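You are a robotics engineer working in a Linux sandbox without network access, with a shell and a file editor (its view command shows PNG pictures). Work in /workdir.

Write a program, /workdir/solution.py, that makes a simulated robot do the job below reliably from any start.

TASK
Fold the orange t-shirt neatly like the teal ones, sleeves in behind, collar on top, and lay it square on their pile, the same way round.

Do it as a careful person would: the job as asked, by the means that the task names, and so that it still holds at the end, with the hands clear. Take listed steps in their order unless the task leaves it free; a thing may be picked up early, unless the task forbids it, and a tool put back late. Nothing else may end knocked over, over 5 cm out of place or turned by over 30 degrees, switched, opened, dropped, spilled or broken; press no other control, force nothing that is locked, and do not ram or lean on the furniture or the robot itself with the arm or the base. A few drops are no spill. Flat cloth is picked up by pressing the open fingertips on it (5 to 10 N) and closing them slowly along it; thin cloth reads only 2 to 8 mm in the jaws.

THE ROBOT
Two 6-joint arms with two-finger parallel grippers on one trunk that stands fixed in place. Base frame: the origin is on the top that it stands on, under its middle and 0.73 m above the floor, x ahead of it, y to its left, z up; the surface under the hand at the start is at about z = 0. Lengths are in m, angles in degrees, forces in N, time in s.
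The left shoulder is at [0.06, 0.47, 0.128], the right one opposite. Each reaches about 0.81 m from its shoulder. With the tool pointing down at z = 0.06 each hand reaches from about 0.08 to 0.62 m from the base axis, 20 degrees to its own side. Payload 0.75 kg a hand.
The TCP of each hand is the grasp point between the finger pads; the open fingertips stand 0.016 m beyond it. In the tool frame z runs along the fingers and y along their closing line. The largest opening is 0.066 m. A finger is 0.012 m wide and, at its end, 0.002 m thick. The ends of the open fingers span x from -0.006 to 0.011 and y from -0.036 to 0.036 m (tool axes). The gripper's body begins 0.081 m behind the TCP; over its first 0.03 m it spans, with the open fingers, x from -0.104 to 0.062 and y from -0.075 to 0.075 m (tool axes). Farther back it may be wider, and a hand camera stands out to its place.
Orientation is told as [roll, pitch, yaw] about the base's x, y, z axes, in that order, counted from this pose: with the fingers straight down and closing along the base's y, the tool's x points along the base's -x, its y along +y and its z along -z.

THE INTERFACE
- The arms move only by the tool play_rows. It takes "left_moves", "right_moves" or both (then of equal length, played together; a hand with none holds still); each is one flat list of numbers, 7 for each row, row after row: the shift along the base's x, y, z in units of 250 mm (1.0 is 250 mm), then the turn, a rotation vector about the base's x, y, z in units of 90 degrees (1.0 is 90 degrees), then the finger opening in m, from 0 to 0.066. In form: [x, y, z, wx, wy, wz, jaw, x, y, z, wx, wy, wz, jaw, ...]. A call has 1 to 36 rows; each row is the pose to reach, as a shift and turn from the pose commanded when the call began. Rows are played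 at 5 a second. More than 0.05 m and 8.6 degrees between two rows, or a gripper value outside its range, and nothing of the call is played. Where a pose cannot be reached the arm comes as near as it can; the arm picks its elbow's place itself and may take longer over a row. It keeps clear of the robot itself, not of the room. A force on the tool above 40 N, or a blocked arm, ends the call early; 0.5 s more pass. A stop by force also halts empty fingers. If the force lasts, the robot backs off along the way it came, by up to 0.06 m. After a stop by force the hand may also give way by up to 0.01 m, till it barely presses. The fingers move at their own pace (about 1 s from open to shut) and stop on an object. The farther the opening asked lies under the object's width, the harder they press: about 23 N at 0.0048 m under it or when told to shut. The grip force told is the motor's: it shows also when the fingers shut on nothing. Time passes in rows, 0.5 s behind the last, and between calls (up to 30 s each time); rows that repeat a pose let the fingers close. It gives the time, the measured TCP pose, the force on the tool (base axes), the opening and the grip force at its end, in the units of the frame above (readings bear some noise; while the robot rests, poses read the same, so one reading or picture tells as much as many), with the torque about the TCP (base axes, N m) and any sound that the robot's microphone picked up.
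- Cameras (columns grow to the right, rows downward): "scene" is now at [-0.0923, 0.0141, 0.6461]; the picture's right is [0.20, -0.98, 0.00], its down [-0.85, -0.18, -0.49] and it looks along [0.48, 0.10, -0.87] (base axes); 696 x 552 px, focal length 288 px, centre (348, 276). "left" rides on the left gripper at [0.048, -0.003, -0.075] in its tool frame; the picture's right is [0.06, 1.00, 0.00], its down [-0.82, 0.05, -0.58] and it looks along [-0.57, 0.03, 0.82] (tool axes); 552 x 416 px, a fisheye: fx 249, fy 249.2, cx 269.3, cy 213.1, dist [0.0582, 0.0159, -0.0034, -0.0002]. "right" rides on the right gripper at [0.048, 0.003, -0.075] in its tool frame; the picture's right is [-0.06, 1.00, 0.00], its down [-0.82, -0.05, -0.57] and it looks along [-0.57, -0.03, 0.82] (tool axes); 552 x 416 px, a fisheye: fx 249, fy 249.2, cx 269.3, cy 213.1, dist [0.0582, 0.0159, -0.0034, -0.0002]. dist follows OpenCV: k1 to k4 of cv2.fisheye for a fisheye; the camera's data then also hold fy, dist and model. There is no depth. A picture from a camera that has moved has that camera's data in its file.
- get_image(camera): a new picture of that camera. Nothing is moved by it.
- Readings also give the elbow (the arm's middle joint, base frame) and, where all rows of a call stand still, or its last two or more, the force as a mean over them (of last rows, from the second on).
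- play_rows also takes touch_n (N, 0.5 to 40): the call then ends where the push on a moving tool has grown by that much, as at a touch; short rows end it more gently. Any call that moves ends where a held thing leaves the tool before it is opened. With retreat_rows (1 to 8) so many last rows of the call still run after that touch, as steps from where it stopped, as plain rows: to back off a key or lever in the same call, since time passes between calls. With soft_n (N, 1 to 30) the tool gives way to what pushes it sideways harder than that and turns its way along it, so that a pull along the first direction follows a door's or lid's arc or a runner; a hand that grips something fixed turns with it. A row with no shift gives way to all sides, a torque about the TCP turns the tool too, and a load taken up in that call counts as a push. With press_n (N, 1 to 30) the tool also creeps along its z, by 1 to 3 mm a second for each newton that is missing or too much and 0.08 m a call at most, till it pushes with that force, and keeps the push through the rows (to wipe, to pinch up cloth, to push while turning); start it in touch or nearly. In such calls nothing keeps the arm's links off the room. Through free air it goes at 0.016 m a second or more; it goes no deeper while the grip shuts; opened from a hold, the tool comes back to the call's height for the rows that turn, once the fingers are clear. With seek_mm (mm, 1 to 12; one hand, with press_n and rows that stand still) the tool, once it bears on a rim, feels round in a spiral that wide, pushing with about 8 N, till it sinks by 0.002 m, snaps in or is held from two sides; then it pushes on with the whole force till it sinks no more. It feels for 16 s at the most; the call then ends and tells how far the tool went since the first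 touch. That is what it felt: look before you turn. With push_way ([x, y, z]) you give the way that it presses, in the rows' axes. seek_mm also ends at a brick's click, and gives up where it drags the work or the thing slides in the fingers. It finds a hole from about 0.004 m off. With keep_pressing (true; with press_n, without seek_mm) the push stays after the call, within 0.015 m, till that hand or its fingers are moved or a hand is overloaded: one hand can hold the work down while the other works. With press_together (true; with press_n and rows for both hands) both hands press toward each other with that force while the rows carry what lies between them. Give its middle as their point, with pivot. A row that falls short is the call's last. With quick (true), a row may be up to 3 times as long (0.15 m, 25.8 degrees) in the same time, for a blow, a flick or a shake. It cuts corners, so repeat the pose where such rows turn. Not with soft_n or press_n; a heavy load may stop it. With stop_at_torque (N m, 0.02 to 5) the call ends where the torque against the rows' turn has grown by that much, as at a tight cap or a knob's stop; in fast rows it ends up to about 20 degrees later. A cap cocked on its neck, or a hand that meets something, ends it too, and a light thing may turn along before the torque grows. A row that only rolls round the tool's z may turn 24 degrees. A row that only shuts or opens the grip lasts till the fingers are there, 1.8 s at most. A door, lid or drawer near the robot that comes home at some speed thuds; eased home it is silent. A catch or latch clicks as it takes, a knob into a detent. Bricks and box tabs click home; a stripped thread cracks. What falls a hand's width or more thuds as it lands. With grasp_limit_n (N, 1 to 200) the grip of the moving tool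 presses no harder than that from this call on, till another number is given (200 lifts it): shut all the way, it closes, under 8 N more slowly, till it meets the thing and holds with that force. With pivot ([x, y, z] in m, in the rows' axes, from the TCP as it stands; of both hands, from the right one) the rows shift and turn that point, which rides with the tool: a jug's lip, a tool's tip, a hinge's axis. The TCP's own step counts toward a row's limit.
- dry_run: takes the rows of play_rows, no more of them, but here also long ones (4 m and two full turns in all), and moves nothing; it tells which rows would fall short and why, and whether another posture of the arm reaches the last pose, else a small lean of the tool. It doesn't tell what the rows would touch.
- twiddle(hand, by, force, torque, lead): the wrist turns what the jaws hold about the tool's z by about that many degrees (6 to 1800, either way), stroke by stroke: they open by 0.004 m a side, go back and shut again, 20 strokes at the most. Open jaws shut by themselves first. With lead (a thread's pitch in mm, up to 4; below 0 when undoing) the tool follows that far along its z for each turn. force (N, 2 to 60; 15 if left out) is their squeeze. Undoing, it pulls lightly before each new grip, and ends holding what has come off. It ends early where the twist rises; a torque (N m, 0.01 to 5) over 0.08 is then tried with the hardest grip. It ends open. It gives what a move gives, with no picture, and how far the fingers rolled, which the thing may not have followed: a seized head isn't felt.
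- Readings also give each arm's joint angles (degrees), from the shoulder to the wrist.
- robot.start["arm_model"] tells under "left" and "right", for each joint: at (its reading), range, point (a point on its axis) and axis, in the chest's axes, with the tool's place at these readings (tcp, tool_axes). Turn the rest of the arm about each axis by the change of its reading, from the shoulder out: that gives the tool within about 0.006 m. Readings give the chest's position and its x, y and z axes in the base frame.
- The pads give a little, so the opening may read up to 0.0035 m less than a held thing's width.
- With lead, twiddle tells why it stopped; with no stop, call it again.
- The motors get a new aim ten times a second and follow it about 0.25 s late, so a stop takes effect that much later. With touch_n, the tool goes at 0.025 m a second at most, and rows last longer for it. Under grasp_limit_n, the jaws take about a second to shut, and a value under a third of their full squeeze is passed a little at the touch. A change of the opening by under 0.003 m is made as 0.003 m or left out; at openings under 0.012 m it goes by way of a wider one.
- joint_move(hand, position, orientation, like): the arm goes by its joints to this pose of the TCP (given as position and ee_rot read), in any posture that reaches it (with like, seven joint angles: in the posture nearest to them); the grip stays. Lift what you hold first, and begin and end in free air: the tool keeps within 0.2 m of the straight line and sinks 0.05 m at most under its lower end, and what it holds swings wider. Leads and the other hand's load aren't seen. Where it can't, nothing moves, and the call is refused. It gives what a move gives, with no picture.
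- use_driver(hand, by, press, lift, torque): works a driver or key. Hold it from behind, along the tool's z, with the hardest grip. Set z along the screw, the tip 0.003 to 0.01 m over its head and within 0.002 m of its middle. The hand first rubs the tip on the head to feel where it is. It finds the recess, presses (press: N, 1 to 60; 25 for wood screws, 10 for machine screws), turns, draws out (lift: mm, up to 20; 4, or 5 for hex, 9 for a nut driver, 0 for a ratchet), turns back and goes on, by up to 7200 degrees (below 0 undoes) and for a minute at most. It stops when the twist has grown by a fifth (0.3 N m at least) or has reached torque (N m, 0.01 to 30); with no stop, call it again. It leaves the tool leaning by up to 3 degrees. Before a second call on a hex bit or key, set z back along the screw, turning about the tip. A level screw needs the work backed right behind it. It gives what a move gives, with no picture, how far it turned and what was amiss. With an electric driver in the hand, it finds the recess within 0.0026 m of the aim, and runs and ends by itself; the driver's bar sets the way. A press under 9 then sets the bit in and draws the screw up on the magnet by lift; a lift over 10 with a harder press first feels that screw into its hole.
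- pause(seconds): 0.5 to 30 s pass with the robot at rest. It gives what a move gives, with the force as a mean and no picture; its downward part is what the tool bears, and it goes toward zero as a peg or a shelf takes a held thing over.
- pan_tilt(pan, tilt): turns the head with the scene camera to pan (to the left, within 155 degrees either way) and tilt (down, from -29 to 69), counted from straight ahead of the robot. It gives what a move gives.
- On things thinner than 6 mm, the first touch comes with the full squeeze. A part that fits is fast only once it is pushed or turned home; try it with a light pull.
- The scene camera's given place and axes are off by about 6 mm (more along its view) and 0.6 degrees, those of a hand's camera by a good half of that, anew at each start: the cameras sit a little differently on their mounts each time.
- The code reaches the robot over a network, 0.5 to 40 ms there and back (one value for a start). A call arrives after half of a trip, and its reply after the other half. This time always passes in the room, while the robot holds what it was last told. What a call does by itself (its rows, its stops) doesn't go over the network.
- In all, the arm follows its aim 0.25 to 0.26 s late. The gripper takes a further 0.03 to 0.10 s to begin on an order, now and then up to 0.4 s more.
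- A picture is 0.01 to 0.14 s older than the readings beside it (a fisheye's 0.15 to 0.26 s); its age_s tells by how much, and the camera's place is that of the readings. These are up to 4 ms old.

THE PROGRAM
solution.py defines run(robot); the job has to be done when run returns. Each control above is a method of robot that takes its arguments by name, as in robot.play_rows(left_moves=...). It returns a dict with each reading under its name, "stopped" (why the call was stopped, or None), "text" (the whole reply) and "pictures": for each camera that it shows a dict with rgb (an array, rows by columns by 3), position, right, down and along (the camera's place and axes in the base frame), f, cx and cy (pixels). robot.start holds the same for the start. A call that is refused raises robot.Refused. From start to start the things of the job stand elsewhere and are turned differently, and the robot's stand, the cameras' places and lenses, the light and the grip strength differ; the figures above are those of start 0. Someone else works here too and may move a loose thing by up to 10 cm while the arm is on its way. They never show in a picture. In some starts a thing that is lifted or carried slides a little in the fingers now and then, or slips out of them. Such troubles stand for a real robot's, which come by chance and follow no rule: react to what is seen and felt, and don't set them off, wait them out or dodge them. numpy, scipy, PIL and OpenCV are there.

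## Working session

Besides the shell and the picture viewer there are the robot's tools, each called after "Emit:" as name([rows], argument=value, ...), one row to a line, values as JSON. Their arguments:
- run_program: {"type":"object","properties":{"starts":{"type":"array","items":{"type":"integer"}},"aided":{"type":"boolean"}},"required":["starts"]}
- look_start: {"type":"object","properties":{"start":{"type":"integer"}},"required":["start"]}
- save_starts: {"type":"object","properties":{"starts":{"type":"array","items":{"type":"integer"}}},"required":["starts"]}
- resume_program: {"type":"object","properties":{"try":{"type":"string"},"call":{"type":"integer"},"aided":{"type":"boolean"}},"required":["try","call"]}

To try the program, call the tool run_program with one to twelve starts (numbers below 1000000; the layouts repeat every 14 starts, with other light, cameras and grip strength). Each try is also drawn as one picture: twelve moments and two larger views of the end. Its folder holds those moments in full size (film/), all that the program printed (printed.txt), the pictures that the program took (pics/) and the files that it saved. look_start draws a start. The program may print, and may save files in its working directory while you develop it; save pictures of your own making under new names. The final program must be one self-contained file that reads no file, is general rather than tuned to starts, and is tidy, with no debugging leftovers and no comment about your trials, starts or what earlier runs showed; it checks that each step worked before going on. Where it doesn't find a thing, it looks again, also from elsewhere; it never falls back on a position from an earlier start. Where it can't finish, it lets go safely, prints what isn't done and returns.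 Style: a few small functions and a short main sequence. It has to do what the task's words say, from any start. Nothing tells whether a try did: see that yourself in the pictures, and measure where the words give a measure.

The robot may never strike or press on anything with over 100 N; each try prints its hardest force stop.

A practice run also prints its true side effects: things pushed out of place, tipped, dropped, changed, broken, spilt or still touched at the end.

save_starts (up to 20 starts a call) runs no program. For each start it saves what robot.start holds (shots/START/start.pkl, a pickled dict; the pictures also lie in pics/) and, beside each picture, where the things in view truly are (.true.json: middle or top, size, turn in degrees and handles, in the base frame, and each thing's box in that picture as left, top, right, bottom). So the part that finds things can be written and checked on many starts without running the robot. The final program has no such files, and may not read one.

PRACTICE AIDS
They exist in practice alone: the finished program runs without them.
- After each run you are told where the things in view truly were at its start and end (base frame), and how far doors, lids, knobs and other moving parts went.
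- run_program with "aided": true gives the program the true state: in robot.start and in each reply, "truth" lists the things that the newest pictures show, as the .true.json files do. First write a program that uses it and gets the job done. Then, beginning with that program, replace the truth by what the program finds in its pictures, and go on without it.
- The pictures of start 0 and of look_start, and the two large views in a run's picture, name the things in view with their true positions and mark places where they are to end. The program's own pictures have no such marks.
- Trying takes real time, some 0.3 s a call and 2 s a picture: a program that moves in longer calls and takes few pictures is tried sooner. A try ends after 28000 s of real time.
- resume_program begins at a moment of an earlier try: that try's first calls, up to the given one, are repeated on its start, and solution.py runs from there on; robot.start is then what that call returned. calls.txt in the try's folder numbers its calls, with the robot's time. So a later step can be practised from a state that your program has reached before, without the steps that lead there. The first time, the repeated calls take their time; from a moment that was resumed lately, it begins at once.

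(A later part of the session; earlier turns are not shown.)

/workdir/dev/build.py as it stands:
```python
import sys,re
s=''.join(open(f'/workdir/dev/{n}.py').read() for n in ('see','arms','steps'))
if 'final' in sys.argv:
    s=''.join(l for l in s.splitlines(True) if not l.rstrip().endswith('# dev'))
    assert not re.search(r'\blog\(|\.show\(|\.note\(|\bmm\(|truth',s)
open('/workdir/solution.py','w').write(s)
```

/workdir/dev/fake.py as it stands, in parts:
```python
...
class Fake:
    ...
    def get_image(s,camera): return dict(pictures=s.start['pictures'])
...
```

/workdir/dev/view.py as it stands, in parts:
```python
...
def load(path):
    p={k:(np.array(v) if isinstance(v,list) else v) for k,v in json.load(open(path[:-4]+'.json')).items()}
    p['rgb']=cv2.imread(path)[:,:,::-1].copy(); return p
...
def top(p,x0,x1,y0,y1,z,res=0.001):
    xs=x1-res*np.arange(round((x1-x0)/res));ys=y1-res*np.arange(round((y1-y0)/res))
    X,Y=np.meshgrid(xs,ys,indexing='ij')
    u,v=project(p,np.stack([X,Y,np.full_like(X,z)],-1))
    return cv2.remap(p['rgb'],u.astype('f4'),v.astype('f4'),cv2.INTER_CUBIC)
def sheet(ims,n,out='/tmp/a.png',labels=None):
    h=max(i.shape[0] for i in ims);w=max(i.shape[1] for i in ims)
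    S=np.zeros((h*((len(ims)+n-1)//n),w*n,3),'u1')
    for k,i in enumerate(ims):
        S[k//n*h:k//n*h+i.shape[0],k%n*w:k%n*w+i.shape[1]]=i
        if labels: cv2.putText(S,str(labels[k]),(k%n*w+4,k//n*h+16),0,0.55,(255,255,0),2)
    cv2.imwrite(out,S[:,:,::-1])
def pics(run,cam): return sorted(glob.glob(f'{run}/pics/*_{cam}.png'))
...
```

View /tmp/a.png

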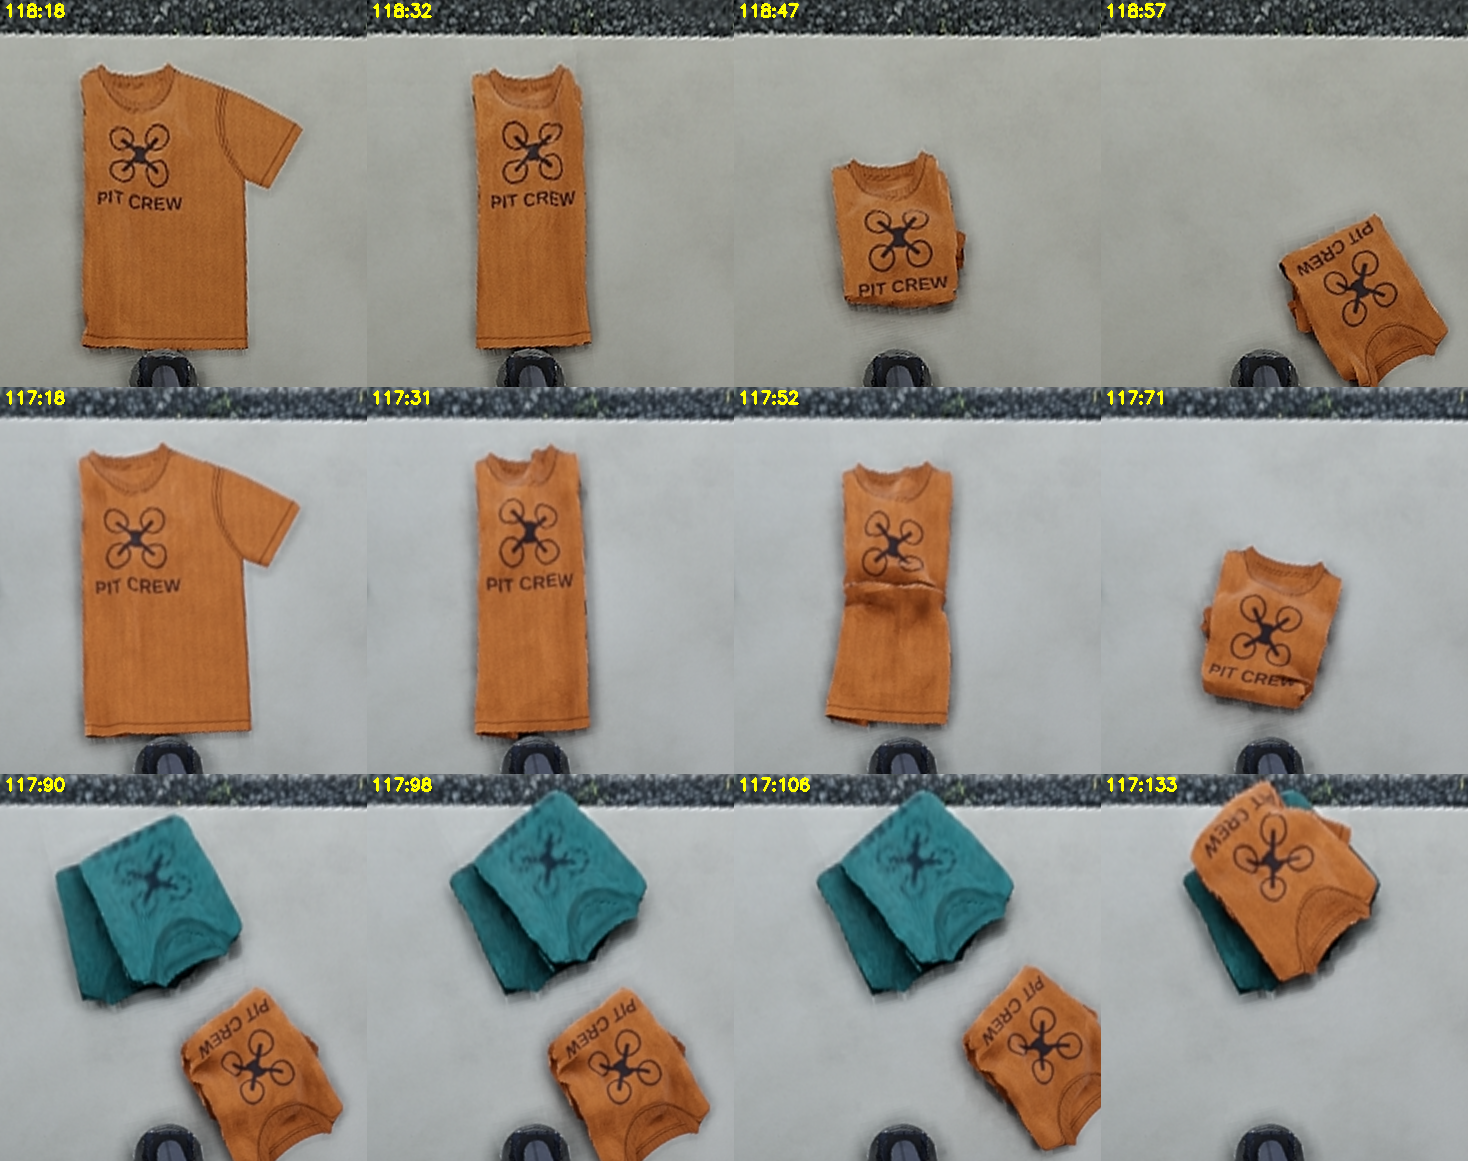

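View /tmp/b.png

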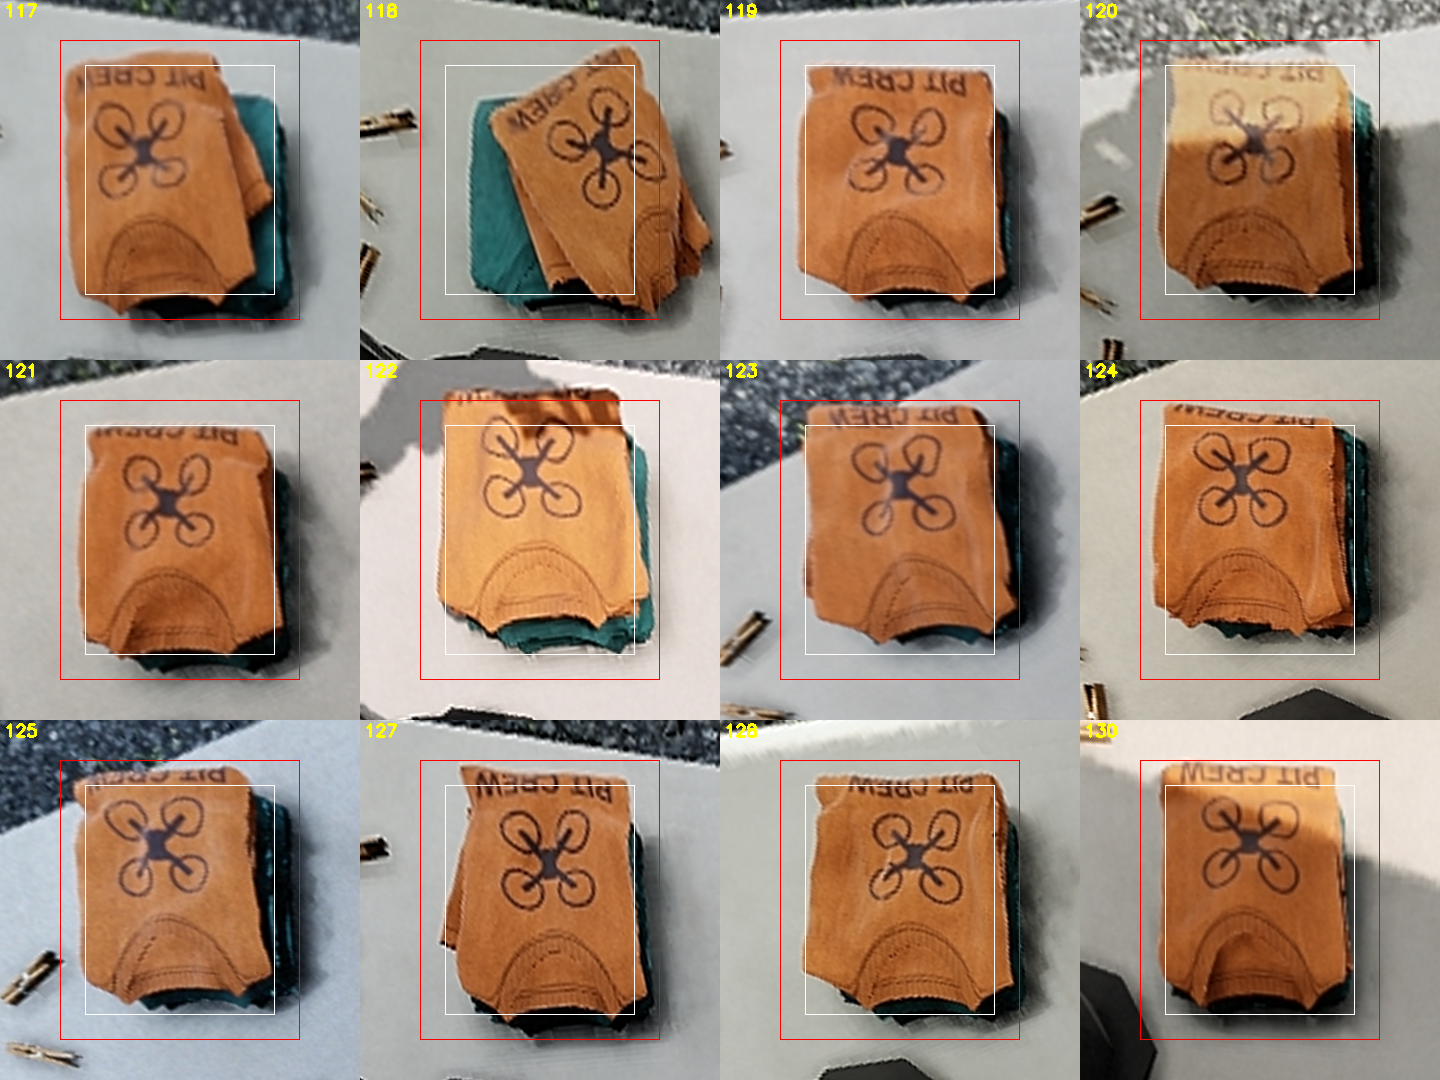

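```bash
cd /workdir && cp solution.py dev/final_024.py && grep -n "# dev" dev/arms.py dev/steps.py dev/see.py | cut -c1-230; python3 dev/build.py
```

```text
dev/arms.py:39:        self.seen = self.robot.get_image(camera=camera); self.shots = getattr(self, 'shots', 0) + (camera == 'scene'); return self.seen["pictures"][camera]  # dev
dev/arms.py:42:    def show(s, tag, hs=HANDS):  # dev
dev/arms.py:43:        for h in hs: r = s.state; log(f"{tag} t={r['t']} {h[0]} tip={mm(s.read(h)[0])} aim={mm(s.aim[h][0])} rot={r[h+'_ee_rot']} F={r[h+'_ft_force']} gap={r[h+'_finger_gap']} gf={r[h+'_grasp_force']}")  # dev
dev/arms.py:44:    def note(s, tag, sight=None):  # dev
dev/arms.py:45:        if sight: log('see', tag, sight.thing[0], s.state['t'], mm(sight.frame.origin), round(sight.frame.yaw, 1), mm(sight[4:]), 'fill', round(area(sight.points) / sight.length / sight.width, 3), 'collar', mm(colla
dev/arms.py:46:        for t in s.seen.get('truth', []):  # dev
dev/arms.py:47:            if 'orange' in t['name']: log('   truth orange', mm(t['centre']), 'corners', mm(t['corners']), 'own', mm(t['own_corners']), 'neck', mm(t['neck']), 'top', t['top_z'])  # dev
dev/arms.py:48:            elif 'teal' in t['name']: log('   truth teal', mm(t['centre']), t['yaw'])  # dev
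dev/arms.py:49:        log('   pic', tag, s.shots)  # dev
dev/arms.py:67:        log('  astray', astray, len(now), [h for h in hands if not fits[h]] and 'ALIGN FAILED')  # dev
dev/arms.py:87:            ex = [l for l in self.state["text"].split('\n') if not l.startswith(('left_','right_','chest','head','t:')) and 'joints allow' not in l]  # dev
dev/arms.py:88:            if ex or cut: log('   !!', self.state['t'], cut, ex)  # dev
dev/arms.py:128:            self.show('press', pose)  # dev
dev/arms.py:151:            self.show('shut', pose)  # dev
dev/steps.py:18:    arms.note('home', pile)  # dev
dev/steps.py:41:    arms.note('side' if (side * line.local(shirt.points)[:, 1]).max() > 0.035 else 'sidedone', shirt); log('  beyond', mm((side * line.local(shirt.points)[:, 1]).max()))  # dev
dev/steps.py:58:        log('  collar tip', mm(wanted - collar_tip(views[far], line, wanted)))  # dev
dev/steps.py:64:    arms.show('down')  # dev
dev/steps.py:78:    arms.note('strip' if strip.length > 0.3 else 'halfdone', strip)  # dev
dev/steps.py:91:    arms.show('down')  # dev
dev/steps.py:112:    arms.note('packet', packet); log('  twist', mm(goal.offset(packet.frame)))  # dev
dev/steps.py:130:    arms.show('turned', ["right"])  # dev
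dev/steps.py:141:    log('  push', hand, 'u', mm([steer, steer]), 'yaws', [round(f.yaw) for f in frames], 'from', mm(frames[0].origin), 'goal', mm(frames[-1].origin))  # dev
dev/steps.py:154:    arms.show('low', [hand])  # dev
dev/steps.py:156:    arms.show('pushed', [hand])  # dev
dev/steps.py:163:    arms.note('push' if abs(pile.frame.offset(WORK)[1]) > 0.04 else 'work', pile)  # dev
dev/steps.py:186:        arms.note('laid', laid); log('  laid', mm(job.pile.offset(laid.frame)))  # dev
dev/steps.py:187:        arms.go({"left": (job.pile.point(-0.11, 0, 0.2), rot(0, 0, job.pile.yaw), 0.066)}); arms.picture("left"); arms.park()  # dev
dev/steps.py:191:    arms.note('staged', packet)  # dev
dev/steps.py:202:    arms.show('laid')  # dev
dev/steps.py:204:        held = arms.find(LAID, pile.yaw); arms.note('held', held); log('  offset', mm(pile.offset(midline(held))))  # dev
dev/steps.py:220:    arms.note('end' if abs(pile.offset(home)[1]) < 0.02 or np.hypot(*pile.offset(job.home)[:2]) < 0.033 else 'back' if pile.origin[1] < 0.09 else 'mid', sight); log('  home', mm(pile.offset(job.home)), 'clearance'
dev/steps.py:240:            log('TROUBLE', step.__name__, trouble); print('trouble', step.__name__, trouble)  # dev
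dev/steps.py:262:    log(0, 0, 0, 0, 0, 0.172, 0.009)  # dev
dev/see.py:34:LOG = open('log.txt', 'w')  # dev
dev/see.py:35:def log(*a): print(*a, file=LOG, flush=True)  # dev
dev/see.py:36:def mm(x): return np.round(np.array(x) * 1e3).astype(int).tolist()  # dev
dev/see.py:214:    log('  align', 'hand', np.round(q[:3]*1e3,1), np.round(np.degrees(q[3:]),1), np.round(np.percentile(misses(q), [50, 75])*1e3,1), len(rays))  # dev
dev/see.py:245:    log('  print', mm(shift), round(float(match.max()), 2))  # dev
```

Emit:
run_program(starts=[117,118,122,125,127], aided=true)

```text
start 117: the program ran to its end; ended at 145 s after 94 calls; force stops 0; side effects: none; picture: runs/025_start117/film.png
truly, at the start (base frame, m): orange t-shirt middle [0.291, 0.0, 0.002], its own corners (two of the hem, then the upper outer ends) [[0.054, 0.159, 0.002], [0.065, -0.174, 0.002], [0.415, -0.248, 0.003], [0.397, 0.256, 0.003]], the middle of its top edge [0.494, 0.007, 0.002], 100% lying open; folded teal t-shirt middle [0.33, 0.392, 0.031], turned 101.0 degrees; folded teal t-shirt middle [0.331, 0.382, 0.01], turned 99.0 degrees
truly, at the end (base frame, m): orange t-shirt middle [0.351, 0.382, 0.053], its own corners (two of the hem, then the upper outer ends) [[0.256, 0.348, 0.048], [0.252, 0.4, 0.054], [0.332, 0.324, 0.055], [0.304, 0.446, 0.051]], the middle of its top edge [0.24, 0.35, 0.044], 27% lying open; folded teal t-shirt middle [0.334, 0.382, 0.031], turned 96.0 degrees; folded teal t-shirt middle [0.333, 0.377, 0.01], turned 97.0 degrees
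The shirt lies folded on the pile

start 118: the program ran to its end; ended at 151 s after 100 calls; force stops 0; side effects: none; picture: runs/025_start118/film.png
truly, at the start (base frame, m): orange t-shirt middle [0.291, 0.0, 0.002], its own corners (two of the hem, then the upper outer ends) [[0.054, 0.159, 0.002], [0.065, -0.174, 0.002], [0.415, -0.248, 0.003], [0.397, 0.256, 0.003]], the middle of its top edge [0.494, 0.007, 0.002], 100% lying open; folded teal t-shirt middle [0.298, 0.426, 0.031], turned 104.0 degrees; folded teal t-shirt middle [0.299, 0.417, 0.01], turned 101.0 degrees
truly, at the end (base frame, m): orange t-shirt middle [0.344, 0.441, 0.053], its own corners (two of the hem, then the upper outer ends) [[0.259, 0.386, 0.05], [0.255, 0.463, 0.051], [0.295, 0.391, 0.055], [0.298, 0.485, 0.051]], the middle of its top edge [0.233, 0.401, 0.043], 29% lying open; folded teal t-shirt middle [0.323, 0.437, 0.031], turned 100.0 degrees; folded teal t-shirt middle [0.321, 0.43, 0.01], turned 102.0 degrees
The shirt lies folded on the pile

start 122: the program ran to its end; ended at 152 s after 99 calls; force stops 0; side effects: none; picture: runs/025_start122/film.png
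truly, at the start (base frame, m): orange t-shirt middle [0.291, 0.0, 0.002], its own corners (two of the hem, then the upper outer ends) [[0.054, 0.159, 0.002], [0.065, -0.174, 0.002], [0.415, -0.248, 0.003], [0.397, 0.256, 0.003]], the middle of its top edge [0.494, 0.007, 0.002], 100% lying open; folded teal t-shirt middle [0.342, 0.417, 0.031], turned 98.0 degrees; folded teal t-shirt middle [0.342, 0.409, 0.01], turned 95.0 degrees
truly, at the end (base frame, m): orange t-shirt middle [0.344, 0.411, 0.053], its own corners (two of the hem, then the upper outer ends) [[0.247, 0.388, 0.052], [0.248, 0.412, 0.057], [0.315, 0.372, 0.055], [0.296, 0.46, 0.051]], the middle of its top edge [0.238, 0.389, 0.054], 26% lying open; folded teal t-shirt middle [0.334, 0.406, 0.031], turned 96.0 degrees; folded teal t-shirt middle [0.331, 0.398, 0.01], turned 97.0 degrees
The shirt lies folded on the pile

start 125: the program ran to its end; ended at 145 s after 93 calls; force stops 0; side effects: none; picture: runs/025_start125/film.png
truly, at the start (base frame, m): orange t-shirt middle [0.291, 0.0, 0.002], its own corners (two of the hem, then the upper outer ends) [[0.054, 0.159, 0.002], [0.065, -0.174, 0.002], [0.415, -0.248, 0.003], [0.397, 0.256, 0.003]], the middle of its top edge [0.494, 0.007, 0.002], 100% lying open; folded teal t-shirt middle [0.356, 0.444, 0.031], turned 73.0 degrees; folded teal t-shirt middle [0.358, 0.44, 0.01], turned 70.0 degrees
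truly, at the end (base frame, m): orange t-shirt middle [0.386, 0.453, 0.055], its own corners (two of the hem, then the upper outer ends) [[0.304, 0.502, 0.058], [0.297, 0.482, 0.05], [0.335, 0.419, 0.05], [0.381, 0.528, 0.059]], the middle of its top edge [0.285, 0.489, 0.054], 24% lying open; folded teal t-shirt middle [0.376, 0.458, 0.031], turned 68.0 degrees; folded teal t-shirt middle [0.379, 0.456, 0.01], turned 67.0 degrees
The shirt lies folded on the pile

start 127: the program ran to its end; ended at 140 s after 94 calls; force stops 0; side effects: none; picture: runs/025_start127/film.png
truly, at the start (base frame, m): orange t-shirt middle [0.291, 0.0, 0.002], its own corners (two of the hem, then the upper outer ends) [[0.054, 0.159, 0.002], [0.065, -0.174, 0.002], [0.415, -0.248, 0.003], [0.397, 0.256, 0.003]], the middle of its top edge [0.494, 0.007, 0.002], 100% lying open; folded teal t-shirt middle [0.305, 0.4, 0.031], turned 111.0 degrees; folded teal t-shirt middle [0.307, 0.396, 0.01], turned 108.0 degrees
truly, at the end (base frame, m): orange t-shirt middle [0.345, 0.398, 0.053], its own corners (two of the hem, then the upper outer ends) [[0.253, 0.358, 0.051], [0.242, 0.402, 0.051], [0.32, 0.346, 0.054], [0.326, 0.394, 0.061]], the middle of its top edge [0.235, 0.385, 0.05], 27% lying open; folded teal t-shirt middle [0.332, 0.401, 0.031], turned 98.0 degrees; folded teal t-shirt middle [0.332, 0.394, 0.01], turned 101.0 degrees
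The shirt lies folded on the pile
```

```bash
cd /workdir && cat runs/024_start117/pics/000_scene.json; echo; cat runs/025_start117/pics/000_scene.json; echo; grep -v "truth\|pic " runs/025_start117/log.txt | cut -c1-200 | sed -n 1,200p | grep -v "^  align\|astray" | head -70
cat > solution.py <<'E'
def run(robot):
    print(robot.start["text"])
    for c in ("left", "right", "scene"):
        robot.get_image(camera=c)
E
```

```text
{"position": [-0.0944, -0.0094, 0.6433], "right": [-0.1421, -0.9899, 0.0], "down": [-0.8792, 0.1262, -0.4594], "along": [0.4547, -0.0653, -0.8883], "f": 281.0, "cx": 348.0, "cy": 276.0, "age_s": 0.019}
{"position": [-0.0944, -0.0094, 0.6433], "right": [-0.1421, -0.9899, 0.0], "down": [-0.8792, 0.1262, -0.4594], "along": [0.4547, -0.0653, -0.8883], "f": 281.0, "cx": 348.0, "cy": 276.0, "age_s": 0.019}
0 0 0 0 0 0.172 0.009
see home teal 1.4 [328, 382] 10.6 [211, 181] fill 0.929 collar -7
see side orange 1.4 [275, -3] 1.6 [441, 331] fill 1.064 collar 11
  beyond 169
  collar tip 5
press t=7.9 l tip=[432, 85, 8] aim=[432, 86, -7] rot=[-1.0, -35.9, 2.8] F=[-0.8, -1.4, 8.0] gap=0.047 gf=0.5
press t=7.9 r tip=[95, 79, 11] aim=[91, 78, -7] rot=[1.4, 14.1, 2.8] F=[2.4, 5.4, 19.2] gap=0.0473 gf=0.8
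press t=8.6 l tip=[433, 85, 7] aim=[432, 86, -11] rot=[-1.1, -36.4, 2.6] F=[-1.7, 0.2, 12.3] gap=0.047 gf=0.4
press t=8.6 r tip=[95, 79, 11] aim=[91, 78, -1] rot=[1.4, 14.1, 2.8] F=[0.7, -0.4, 11.6] gap=0.047 gf=0.1
shut t=11.0 l tip=[433, 85, 7] aim=[432, 86, -4] rot=[-1.1, -36.4, 2.2] F=[0.6, -0.5, 10.0] gap=0.0035 gf=32.8
shut t=11.0 r tip=[95, 77, 11] aim=[91, 78, 6] rot=[0.7, 13.9, 2.7] F=[-0.1, -8.3, 2.6] gap=0.0032 gf=33.0
down t=15.5 l tip=[429, 115, 10] aim=[434, 116, 15] rot=[0.3, -34.7, 2.0] F=[3.1, -8.5, 0.9] gap=0.0035 gf=32.6
down t=15.5 r tip=[89, 105, 18] aim=[85, 108, 15] rot=[0.4, 14.2, 2.8] F=[-0.1, -13.1, 0.4] gap=0.0032 gf=32.9
see sidedone orange 20.6 [272, 6] 1.5 [435, 241] fill 1.033 collar -14
  beyond -4
see side orange 20.6 [272, 6] 1.5 [435, 241] fill 1.033 collar -14
  beyond 162
  collar tip -1
press t=25.7 r tip=[415, -37, 6] aim=[416, -38, -7] rot=[1.3, -36.0, -0.3] F=[-1.1, 0.6, 8.9] gap=0.0475 gf=0.1
press t=25.7 l tip=[107, -41, 5] aim=[107, -41, -7] rot=[-1.1, 14.2, 0.4] F=[2.1, -3.1, 11.7] gap=0.0483 gf=0.1
press t=26.6 r tip=[416, -36, 6] aim=[416, -38, -10] rot=[1.7, -36.4, -0.4] F=[-1.5, 0.9, 10.9] gap=0.0475 gf=0.1
press t=26.6 l tip=[107, -41, 5] aim=[107, -41, -7] rot=[-1.1, 14.2, 0.4] F=[2.2, -3.3, 13.3] gap=0.0483 gf=0.1
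shut t=28.9 r tip=[416, -35, 6] aim=[416, -38, -3] rot=[1.1, -36.4, 0.5] F=[0.4, 3.4, 9.5] gap=0.0035 gf=33.2
shut t=28.9 l tip=[107, -38, 5] aim=[107, -41, 0] rot=[-0.2, 14.6, 0.3] F=[-0.9, 6.1, 3.3] gap=0.0038 gf=11.5
down t=33.4 l tip=[105, -59, 18] aim=[103, -66, 15] rot=[-0.1, 14.4, 0.4] F=[-2.0, 11.5, 0.0] gap=0.0038 gf=11.4
down t=33.4 r tip=[415, -62, 8] aim=[420, -63, 15] rot=[-0.9, -35.0, 1.3] F=[2.9, 7.7, 1.6] gap=0.0035 gf=32.4
see sidedone orange 38.6 [271, 8] 2.3 [432, 170] fill 0.965 collar 11
  beyond 7
see strip orange 38.6 [269, 8] 2.3 [428, 168] fill 0.969 collar 13
  print [-2, -1] 0.8
  print [-3, -8] 0.61
press t=44.8 l tip=[265, 73, 10] aim=[267, 74, -3] rot=[-0.6, -27.9, -88.2] F=[-1.5, 1.0, 9.0] gap=0.0497 gf=0.1
press t=44.8 r tip=[274, -61, 12] aim=[275, -64, -3] rot=[0.6, -28.7, 92.0] F=[-0.9, -2.9, 14.2] gap=0.0483 gf=0.6
press t=45.5 l tip=[266, 72, 10] aim=[267, 74, -6] rot=[-0.4, -28.3, -88.2] F=[-0.6, 1.6, 11.4] gap=0.0497 gf=0.0
press t=45.5 r tip=[274, -61, 12] aim=[275, -64, -1] rot=[0.8, -28.7, 91.7] F=[-1.6, -1.8, 13.5] gap=0.0486 gf=1.0
shut t=48.1 l tip=[268, 73, 10] aim=[267, 74, 1] rot=[-0.6, -28.3, -87.5] F=[0.8, -2.9, 7.5] gap=0.007 gf=14.9
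shut t=48.1 r tip=[274, -63, 12] aim=[275, -64, 7] rot=[0.9, -28.1, 92.0] F=[-1.0, 0.1, 5.1] gap=0.0046 gf=6.0
down t=53.4 l tip=[139, 71, 33] aim=[139, 70, 22] rot=[-0.7, -27.8, -88.1] F=[0.4, -1.0, 4.2] gap=0.0043 gf=33.0
down t=53.4 r tip=[148, -71, 29] aim=[148, -70, 22] rot=[0.8, -27.5, 92.3] F=[0.9, 0.4, 3.1] gap=0.0046 gf=4.8
see halfdone orange 59.1 [235, 10] 3.2 [223, 179] fill 0.924 collar 10
see packet orange 59.1 [229, 10] -176.7 [213, 175] fill 0.923 collar -11
  twist [174, 84, 153260]
press t=63.6 r tip=[225, 17, 15] aim=[223, 16, 0] rot=[1.0, -0.5, -45.0] F=[1.9, 1.1, 16.5] gap=0.0659 gf=0.0
turned t=70.6 r tip=[121, -138, 12] aim=[114, -144, 0] rot=[-0.5, -0.4, 166.9] F=[5.8, 3.8, 15.7] gap=0.0659 gf=0.1
see packet orange 75.7 [107, -142] 35.0 [230, 170] fill 0.936 collar -11
  twist [-7, 13, 5027]
see push teal 75.7 [328, 382] 10.5 [211, 180] fill 0.932 collar -7
  push left u [-5, -5] yaws [10, 6, 4, 2, 1, 1, 2, 4, 7, 11, 16, 23, 30] from [328, 382] goal [380, 0]
low t=80.4 l tip=[300, 518, 11] aim=[302, 517, 0] rot=[-1.0, -8.6, -79.5] F=[0.8, -0.6, 2.7] gap=0.064 gf=0.1
pushed t=86.3 l tip=[329, 89, 9] aim=[333, 83, 5] rot=[-1.1, -7.9, -60.0] F=[-5.1, 8.6, 2.0] gap=0.064 gf=0.0
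see work teal 89.8 [383, 6] 31.9 [211, 182] fill 0.935 collar -4
see packet orange 89.8 [107, -142] 35.0 [229, 169] fill 0.94 collar -10
  twist [-12, 20, 3063]
see staged orange 89.8 [107, -142] 35.0 [229, 169] fill 0.939 collar -10
press t=96.5 l tip=[160, -26, 14] aim=[160, -25, 2] rot=[-1.0, -27.9, -54.8] F=[-0.6, -0.7, 6.5] gap=0.064 gf=0.1
press t=96.5 r tip=[244, -133, 14] aim=[245, -134, 2] rot=[0.9, -28.0, 124.7] F=[0.2, -1.1, 11.1] gap=0.0656 gf=0.5
press t=97.2 l tip=[160, -28, 13] aim=[160, -25, -4] rot=[-1.4, -28.4, -54.6] F=[0.4, -0.2, 11.3] gap=0.0637 gf=0.1
press t=97.2 r tip=[244, -133, 13] aim=[245, -134, 1] rot=[0.8, -28.1, 124.6] F=[-0.1, -1.7, 13.1] gap=0.0656 gf=0.6
shut t=100.2 l tip=[159, -26, 12] aim=[160, -25, 3] rot=[-1.2, -27.8, -55.1] F=[-0.6, -0.2, 6.7] gap=0.0078 gf=11.6
shut t=100.2 r tip=[244, -134, 11] aim=[245, -134, 8] rot=[1.5, -27.9, 124.3] F=[1.7, 2.8, 2.6] gap=0.007 gf=7.5
laid t=104.6 l tip=[407, 95, 75] aim=[409, 95, 67] rot=[-6.7, -27.2, -55.5] F=[1.2, -0.9, 3.0] gap=0.0073 gf=10.4
laid t=104.6 r tip=[486, -18, 65] aim=[489, -18, 67] rot=[-6.7, -30.4, 126.0] F=[1.5, 1.9, 2.5] gap=0.0065 gf=6.3
see held orange 104.6 [359, -16] 30.0 [230, 184] fill 0.879 collar 10
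  offset [-31, -5, 1034]
see held orange 105.8 [376, -3] 32.4 [229, 185] fill 0.886 collar 10
  offset [-11, -4, 2751]
see laid orange 113.0 [383, 4] 32.2 [229, 185] fill 0.894 collar 0
  laid [-1, -2, 276]
see back orange 117.6 [383, 4] 32.3 [230, 185] fill 0.893 collar 0
  home [153, 347, -21547] clearance 0
```

Emit:
resume_program(try="runs/024_start118", call=73, aided=true)

```text
start 118: the program ran to its end; ended at 107 s after 3 calls; force stops 0; side effects: crew pile was pushed out of place; crew shirt is still touched; picture: runs/026_start118/film.png
truly, at the start (base frame, m): orange t-shirt middle [0.291, 0.0, 0.002], its own corners (two of the hem, then the upper outer ends) [[0.054, 0.159, 0.002], [0.065, -0.174, 0.002], [0.415, -0.248, 0.003], [0.397, 0.256, 0.003]], the middle of its top edge [0.494, 0.007, 0.002], 100% lying open; folded teal t-shirt middle [0.298, 0.426, 0.031], turned 104.0 degrees; folded teal t-shirt middle [0.299, 0.417, 0.01], turned 101.0 degrees
truly, at the end (base frame, m): orange t-shirt middle [0.17, -0.124, 0.015], its own corners (two of the hem, then the upper outer ends) [[0.189, -0.121, 0.002], [0.179, -0.097, 0.001], [0.146, -0.199, 0.006], [0.108, -0.099, 0.001]], the middle of its top edge [0.066, -0.193, 0.002], 26% lying open; folded teal t-shirt middle [0.391, 0.015, 0.031], turned 123.0 degrees; folded teal t-shirt middle [0.39, 0.024, 0.01], turned 123.0 degrees
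t: 107.3
left_position: [0.1949, -0.021, 0.0166]
left_ee_rot: [0.2, -27.8, -59.6]
left_ft_force: [6.1, 2.5, 4.4]
left_ft_torque: [-0.19, -0.16, -0.09]
left_finger_gap: 0.0065
left_grasp_force: 2.8
left_joint angles: [78.0, 25.1, 0.0, 102.1, -18.9, 27.6, 33.2]
left_elbow: [0.098, 0.2932, 0.374]
right_position: [0.2554, -0.1623, 0.0175]
right_ee_rot: [0.9, -28.3, 120.3]
right_ft_force: [-0.4, 0.6, 6.9]
right_ft_torque: [0.1, -0.02, -0.06]
right_finger_gap: 0.0065
right_grasp_force: 14.1
right_joint angles: [42.8, 12.8, 0.0, 122.7, 40.0, 46.4, -106.4]
right_elbow: [0.1521, -0.3849, 0.407]
left joints allow a turn about the tool's z of: [210.0, -140.0]
chest position: [-0.0, -0.0, 0.1281]
chest axes: [[1.0, 0.0, 0.0001], [0.0, 1.0, 0.0], [-0.0001, 0.0, 1.0]]
head pan, tilt: [14.0, 60.0]
```

Emit:
resume_program(try="runs/024_start117", call=35, aided=true)

```text
start 117: the program ran to its end; ended at 47 s after 3 calls; force stops 0; side effects: crew shirt is still touched; picture: runs/027_start117/film.png
truly, at the start (base frame, m): orange t-shirt middle [0.291, 0.0, 0.002], its own corners (two of the hem, then the upper outer ends) [[0.054, 0.159, 0.002], [0.065, -0.174, 0.002], [0.415, -0.248, 0.003], [0.397, 0.256, 0.003]], the middle of its top edge [0.494, 0.007, 0.002], 100% lying open; folded teal t-shirt middle [0.33, 0.392, 0.031], turned 101.0 degrees; folded teal t-shirt middle [0.331, 0.382, 0.01], turned 99.0 degrees
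truly, at the end (base frame, m): orange t-shirt middle [0.285, 0.012, 0.009], its own corners (two of the hem, then the upper outer ends) [[0.076, 0.053, 0.002], [0.096, 0.002, 0.002], [0.386, 0.011, 0.018], [0.344, 0.039, 0.013]], the middle of its top edge [0.463, 0.013, 0.002], 45% lying open; folded teal t-shirt middle [0.331, 0.382, 0.01], turned 99.0 degrees; folded teal t-shirt middle [0.33, 0.392, 0.031], turned 101.0 degrees
t: 47.0
left_position: [0.2782, 0.0773, 0.0238]
left_ee_rot: [-0.7, -28.3, -88.3]
left_ft_force: [1.2, -0.7, 8.3]
left_ft_torque: [-0.09, -0.19, 0.1]
left_finger_gap: 0.0046
left_grasp_force: 33.1
left_joint angles: [53.9, 16.8, 0.0, 114.5, 34.2, 29.6, -61.8]
left_elbow: [0.1452, 0.3539, 0.3981]
right_position: [0.2748, -0.0807, 0.0239]
right_ee_rot: [1.8, -26.8, 90.7]
right_ft_force: [-3.1, -0.5, 1.3]
right_ft_torque: [0.05, 0.05, -0.03]
right_finger_gap: 0.0014
right_grasp_force: 32.9
right_joint angles: [53.4, 17.1, 0.0, 113.4, 33.0, 33.1, -63.1]
right_elbow: [0.1471, -0.353, 0.397]
left joints allow a turn about the tool's z of: [110.0, -230.0]
right joints allow a turn about the tool's z of: [240.0, -110.0]
chest position: [-0.0, 0.0, 0.1279]
chest axes: [[1.0, 0.0, 0.0001], [0.0, 1.0, 0.0], [-0.0001, 0.0, 1.0]]
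head pan, tilt: [13.9, 60.1]
```

```bash
cd /workdir && ls runs/026_start118/pics runs/027_start117/pics | tr '\n' ' '; python3 - <<'E'
import sys; sys.path.insert(0,'/workdir/dev')
from view import *
ims=[]
for r in ('026_start118','027_start117'):
    for c in ('left','right','scene'):
        p=load(pics('runs/'+r,c)[-1]); ims.append(top(p,0.0,0.52,-0.35,0.34,0.02,0.00125) if c=='scene' else p['rgb'])
sheet(ims,3)
E
```

```text
runs/026_start118/pics: 090_left.json 090_left.png 091_right.json 091_right.png 092_scene.json 092_scene.png  runs/027_start117/pics: 044_left.json 044_left.png 045_right.json 045_right.png 046_scene.json 046_scene.png 
```

View /tmp/a.png

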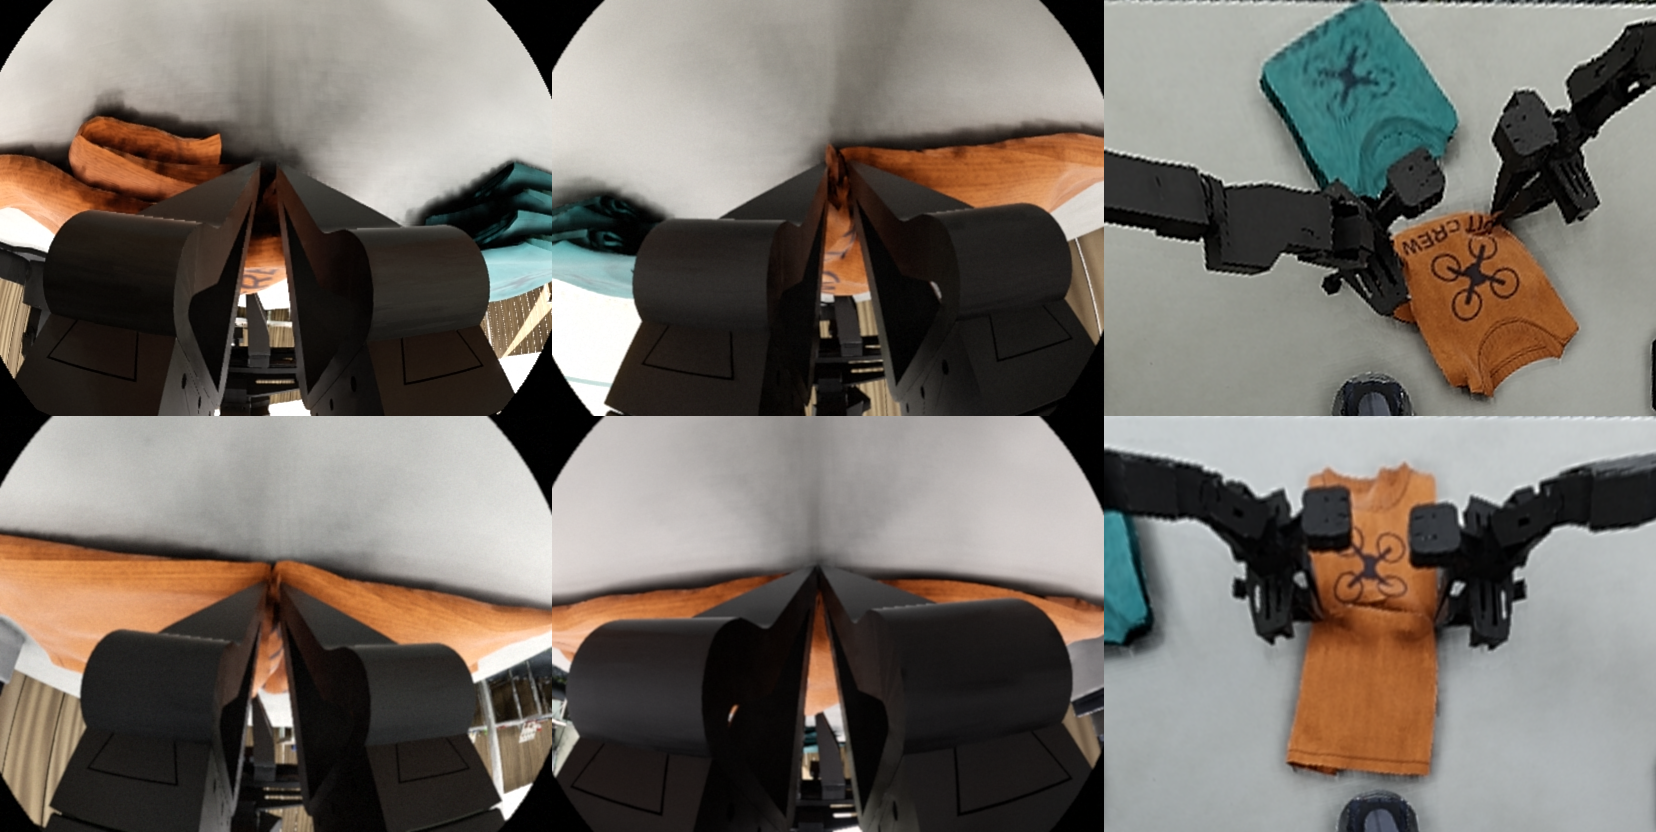

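Emit:
resume_program(try="runs/024_start118", call=74, aided=true)

```text
start 118: the program ran to its end; ended at 109 s after 3 calls; force stops 0; side effects: crew pile was pushed out of place; crew shirt is still touched; picture: runs/028_start118/film.png
truly, at the start (base frame, m): orange t-shirt middle [0.291, 0.0, 0.002], its own corners (two of the hem, then the upper outer ends) [[0.054, 0.159, 0.002], [0.065, -0.174, 0.002], [0.415, -0.248, 0.003], [0.397, 0.256, 0.003]], the middle of its top edge [0.494, 0.007, 0.002], 100% lying open; folded teal t-shirt middle [0.298, 0.426, 0.031], turned 104.0 degrees; folded teal t-shirt middle [0.299, 0.417, 0.01], turned 101.0 degrees
truly, at the end (base frame, m): orange t-shirt middle [0.168, -0.125, 0.022], its own corners (two of the hem, then the upper outer ends) [[0.19, -0.121, 0.001], [0.179, -0.097, 0.001], [0.143, -0.199, 0.006], [0.105, -0.098, 0.001]], the middle of its top edge [0.062, -0.191, 0.002], 26% lying open; folded teal t-shirt middle [0.391, 0.015, 0.031], turned 123.0 degrees; folded teal t-shirt middle [0.39, 0.024, 0.01], turned 123.0 degrees
t: 109.2
left_position: [0.1814, -0.0166, 0.0579]
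left_ee_rot: [0.2, -24.6, -60.2]
left_ft_force: [0.6, -1.8, 1.1]
left_ft_torque: [0.15, 0.08, 0.04]
left_finger_gap: 0.0
left_grasp_force: 12.7
left_joint angles: [79.2, 20.7, 0.0, 99.0, -13.1, 37.7, 27.8]
left_elbow: [0.09, 0.3112, 0.388]
right_position: [0.2531, -0.1667, 0.0707]
right_ee_rot: [3.4, -27.2, 119.6]
right_ft_force: [1.0, 0.3, -0.5]
right_ft_torque: [-0.01, 0.12, 0.04]
right_finger_gap: 0.006
right_grasp_force: 13.1
right_joint angles: [42.8, 6.4, 0.0, 118.5, 33.1, 56.9, -96.5]
right_elbow: [0.1281, -0.4069, 0.42]
left joints allow a turn about the tool's z of: [200.0, -140.0]
right joints allow a turn about the tool's z of: [270.0, -70.0]
chest position: [-0.0, -0.0, 0.1281]
chest axes: [[1.0, 0.0, 0.0], [0.0, 1.0, 0.0], [0.0, 0.0, 1.0]]
head pan, tilt: [14.0, 60.0]
stopped in row 4 (left hand): the held thing left the tool; the commanded pose is now the measured one
```

Emit:
resume_program(try="runs/024_start117", call=41, aided=true)

```text
start 117: the program ran to its end; ended at 56 s after 3 calls; force stops 0; side effects: crew shirt is still touched; picture: runs/029_start117/film.png
truly, at the start (base frame, m): orange t-shirt middle [0.291, 0.0, 0.002], its own corners (two of the hem, then the upper outer ends) [[0.054, 0.159, 0.002], [0.065, -0.174, 0.002], [0.415, -0.248, 0.003], [0.397, 0.256, 0.003]], the middle of its top edge [0.494, 0.007, 0.002], 100% lying open; folded teal t-shirt middle [0.33, 0.392, 0.031], turned 101.0 degrees; folded teal t-shirt middle [0.331, 0.382, 0.01], turned 99.0 degrees
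truly, at the end (base frame, m): orange t-shirt middle [0.286, 0.014, 0.009], its own corners (two of the hem, then the upper outer ends) [[0.076, 0.053, 0.002], [0.096, 0.002, 0.002], [0.387, 0.013, 0.018], [0.345, 0.04, 0.013]], the middle of its top edge [0.464, 0.016, 0.002], 44% lying open; folded teal t-shirt middle [0.331, 0.382, 0.01], turned 99.0 degrees; folded teal t-shirt middle [0.33, 0.392, 0.031], turned 101.0 degrees
t: 55.6
left_position: [0.2777, 0.0774, 0.0239]
left_ee_rot: [-0.6, -28.1, -88.6]
left_ft_force: [1.4, -0.5, 6.7]
left_ft_torque: [-0.04, -0.15, 0.08]
left_finger_gap: 0.0046
left_grasp_force: 33.1
left_joint angles: [53.9, 16.8, 0.0, 114.5, 33.9, 29.7, -61.8]
left_elbow: [0.1452, 0.3539, 0.3981]
right_position: [0.2796, -0.0678, 0.0245]
right_ee_rot: [0.8, -28.2, 91.6]
right_ft_force: [-2.7, -9.8, 18.0]
right_ft_torque: [-0.41, 0.58, 0.4]
right_finger_gap: 0.0502
right_grasp_force: 1.5
right_joint angles: [53.8, 18.5, 0.0, 111.5, 34.3, 32.2, -64.5]
right_elbow: [0.1501, -0.347, 0.394]
right joints allow a turn about the tool's z of: [240.0, -110.0]
chest position: [-0.0, 0.0, 0.1279]
chest axes: [[1.0, 0.0, 0.0002], [0.0, 1.0, 0.0], [-0.0002, 0.0, 1.0]]
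head pan, tilt: [13.9, 60.1]
```

Emit:
resume_program(try="runs/024_start117", call=42, aided=true)

```text
start 117: the program ran to its end; ended at 57 s after 3 calls; force stops 1, the hardest at 40 N; side effects: crew shirt is still touched; picture: runs/030_start117/film.png
truly, at the start (base frame, m): orange t-shirt middle [0.291, 0.0, 0.002], its own corners (two of the hem, then the upper outer ends) [[0.054, 0.159, 0.002], [0.065, -0.174, 0.002], [0.415, -0.248, 0.003], [0.397, 0.256, 0.003]], the middle of its top edge [0.494, 0.007, 0.002], 100% lying open; folded teal t-shirt middle [0.33, 0.392, 0.031], turned 101.0 degrees; folded teal t-shirt middle [0.331, 0.382, 0.01], turned 99.0 degrees
truly, at the end (base frame, m): orange t-shirt middle [0.285, 0.014, 0.009], its own corners (two of the hem, then the upper outer ends) [[0.076, 0.053, 0.002], [0.096, 0.002, 0.002], [0.386, 0.012, 0.018], [0.345, 0.039, 0.013]], the middle of its top edge [0.464, 0.015, 0.002], 44% lying open; folded teal t-shirt middle [0.331, 0.382, 0.01], turned 99.0 degrees; folded teal t-shirt middle [0.33, 0.392, 0.031], turned 101.0 degrees
t: 56.9
left_position: [0.2779, 0.0773, 0.0241]
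left_ee_rot: [-0.6, -28.2, -88.6]
left_ft_force: [1.0, -0.3, 4.1]
left_ft_torque: [0.11, 0.08, -0.05]
left_finger_gap: 0.0046
left_grasp_force: 33.1
left_joint angles: [53.9, 16.8, 0.0, 114.5, 33.9, 29.7, -61.8]
left_elbow: [0.1452, 0.3539, 0.3981]
right_position: [0.2707, -0.0663, 0.0245]
right_ee_rot: [1.6, -28.2, 91.9]
right_ft_force: [0.8, 1.8, 0.5]
right_ft_torque: [-0.15, 0.09, 0.09]
right_finger_gap: 0.0216
right_grasp_force: 0.0
right_joint angles: [54.7, 18.3, 0.0, 111.9, 34.9, 32.6, -64.6]
right_elbow: [0.1471, -0.347, 0.394]
right joints allow a turn about the tool's z of: [240.0, -110.0]
chest position: [-0.0, 0.0, 0.1279]
chest axes: [[1.0, 0.0, 0.0001], [0.0, 1.0, 0.0], [-0.0001, 0.0, 1.0]]
head pan, tilt: [13.9, 60.1]
stops so far: 1, the hardest at 40 N
stopped in row 4 (right hand): the force on the tool passed its limit at 40 N (the readings are from after the stop); the commanded pose is now the measured one
```

Emit:
resume_program(try="runs/024_start117", call=73, aided=true)

```text
start 117: the program ran to its end; ended at 113 s after 3 calls; force stops 1, the hardest at 40 N; side effects: none; picture: runs/031_start117/film.png
truly, at the start (base frame, m): orange t-shirt middle [0.291, 0.0, 0.002], its own corners (two of the hem, then the upper outer ends) [[0.054, 0.159, 0.002], [0.065, -0.174, 0.002], [0.415, -0.248, 0.003], [0.397, 0.256, 0.003]], the middle of its top edge [0.494, 0.007, 0.002], 100% lying open; folded teal t-shirt middle [0.33, 0.392, 0.031], turned 101.0 degrees; folded teal t-shirt middle [0.331, 0.382, 0.01], turned 99.0 degrees
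truly, at the end (base frame, m): orange t-shirt middle [0.137, -0.129, 0.015], its own corners (two of the hem, then the upper outer ends) [[0.168, -0.162, 0.002], [0.113, -0.116, 0.001], [0.098, -0.164, 0.014], [0.147, -0.175, 0.029]], the middle of its top edge [0.03, -0.194, 0.002], 28% lying open; folded teal t-shirt middle [0.33, 0.392, 0.031], turned 101.0 degrees; folded teal t-shirt middle [0.331, 0.382, 0.01], turned 99.0 degrees; clothes peg middle [0.31, 0.68, 0.005], turned 55.0 degrees; clothes peg middle [0.39, 0.66, 0.005], turned 110.0 degrees; clothes peg middle [0.22, 0.66, 0.005], turned 165.0 degrees
t: 113.3
left_position: [0.3108, 0.531, 0.0381]
left_ee_rot: [0.0, -10.1, -79.5]
left_ft_force: [1.5, 0.2, 3.8]
left_ft_torque: [0.04, 0.12, -0.01]
left_finger_gap: 0.0659
left_grasp_force: 0.0
left_joint angles: [-21.3, -4.5, 0.0, 135.6, 12.6, 51.5, -109.0]
left_elbow: [0.0932, 0.4829, 0.4321]
right_position: [0.3776, -0.2378, 0.2291]
right_ee_rot: [-0.9, -0.2, 0.4]
right_ft_force: [-5.9, -3.8, -3.5]
right_ft_torque: [0.01, -0.15, 0.01]
right_finger_gap: 0.051
right_grasp_force: 0.0
right_joint angles: [36.6, 6.9, 0.0, 81.1, -0.8, 92.4, 36.1]
right_elbow: [0.1361, -0.413, 0.419]
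left joints allow a turn about the tool's z of: [60.0, -280.0]
chest position: [-0.0, 0.0, 0.1279]
chest axes: [[1.0, 0.0, 0.0], [0.0, 1.0, 0.0], [0.0, 0.0, 1.0]]
head pan, tilt: [13.9, 60.1]
stops so far: 1, the hardest at 40 N
```

Emit:
resume_program(try="runs/024_start117", call=74, aided=true)

```text
start 117: the program ran to its end; ended at 119 s after 3 calls; force stops 0; side effects: crew pile was pushed out of place; crew pile was pushed out of place; crew pile is still touched; picture: runs/032_start117/film.png
truly, at the start (base frame, m): orange t-shirt middle [0.291, 0.0, 0.002], its own corners (two of the hem, then the upper outer ends) [[0.054, 0.159, 0.002], [0.065, -0.174, 0.002], [0.415, -0.248, 0.003], [0.397, 0.256, 0.003]], the middle of its top edge [0.494, 0.007, 0.002], 100% lying open; folded teal t-shirt middle [0.33, 0.392, 0.031], turned 101.0 degrees; folded teal t-shirt middle [0.331, 0.382, 0.01], turned 99.0 degrees
truly, at the end (base frame, m): orange t-shirt middle [0.137, -0.129, 0.015], its own corners (two of the hem, then the upper outer ends) [[0.168, -0.162, 0.002], [0.113, -0.116, 0.001], [0.098, -0.164, 0.014], [0.147, -0.175, 0.029]], the middle of its top edge [0.03, -0.194, 0.002], 28% lying open; folded teal t-shirt middle [0.353, 0.059, 0.01], turned 104.0 degrees; folded teal t-shirt middle [0.379, 0.008, 0.031], turned 117.0 degrees
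t: 119.3
left_position: [0.3383, 0.1021, 0.0395]
left_ee_rot: [-0.1, -9.8, -60.0]
left_ft_force: [-5.0, 9.4, 6.3]
left_ft_torque: [-0.07, 0.18, -0.05]
left_finger_gap: 0.0659
left_grasp_force: 0.0
left_joint angles: [52.3, 21.8, 0.0, 97.8, 1.8, 50.7, -8.8]
left_elbow: [0.1622, 0.3379, 0.3851]
right_position: [0.3782, -0.2377, 0.2295]
right_ee_rot: [-0.9, -0.2, 0.3]
right_ft_force: [-3.9, -2.4, -1.9]
right_ft_torque: [-0.01, -0.11, 0.01]
right_finger_gap: 0.051
right_grasp_force: 0.0
right_joint angles: [36.6, 7.0, 0.0, 81.0, -0.8, 92.5, 36.1]
right_elbow: [0.1371, -0.413, 0.419]
left joints allow a turn about the tool's z of: [160.0, -180.0]
chest position: [-0.0, 0.0, 0.1279]
chest axes: [[1.0, 0.0, 0.0001], [0.0, 1.0, 0.0], [-0.0001, 0.0, 1.0]]
head pan, tilt: [13.9, 60.1]
stops so far: 1, the hardest at 40 N
```

```bash
cd /workdir; python3 - <<'E'
import sys; sys.path.insert(0,'/workdir/dev')
from view import *
ims=[]
for r in ('030_start117','031_start117','032_start117'):
    for c in ('right' if r.startswith('030') else 'left','scene'):
        p=load(pics('runs/'+r,c)[-1]); ims.append((top(p,0.0,0.52,-0.35,0.34,0.02,0.00125) if r.startswith('030') else top(p,0.05,0.57,-0.1,0.59,0.02,0.00125)) if c=='scene' else p['rgb'])
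ims=[ims[i] for i in (0,2,4,1,3,5)]
sheet(ims,3)
E
```

```text
(no output)
```

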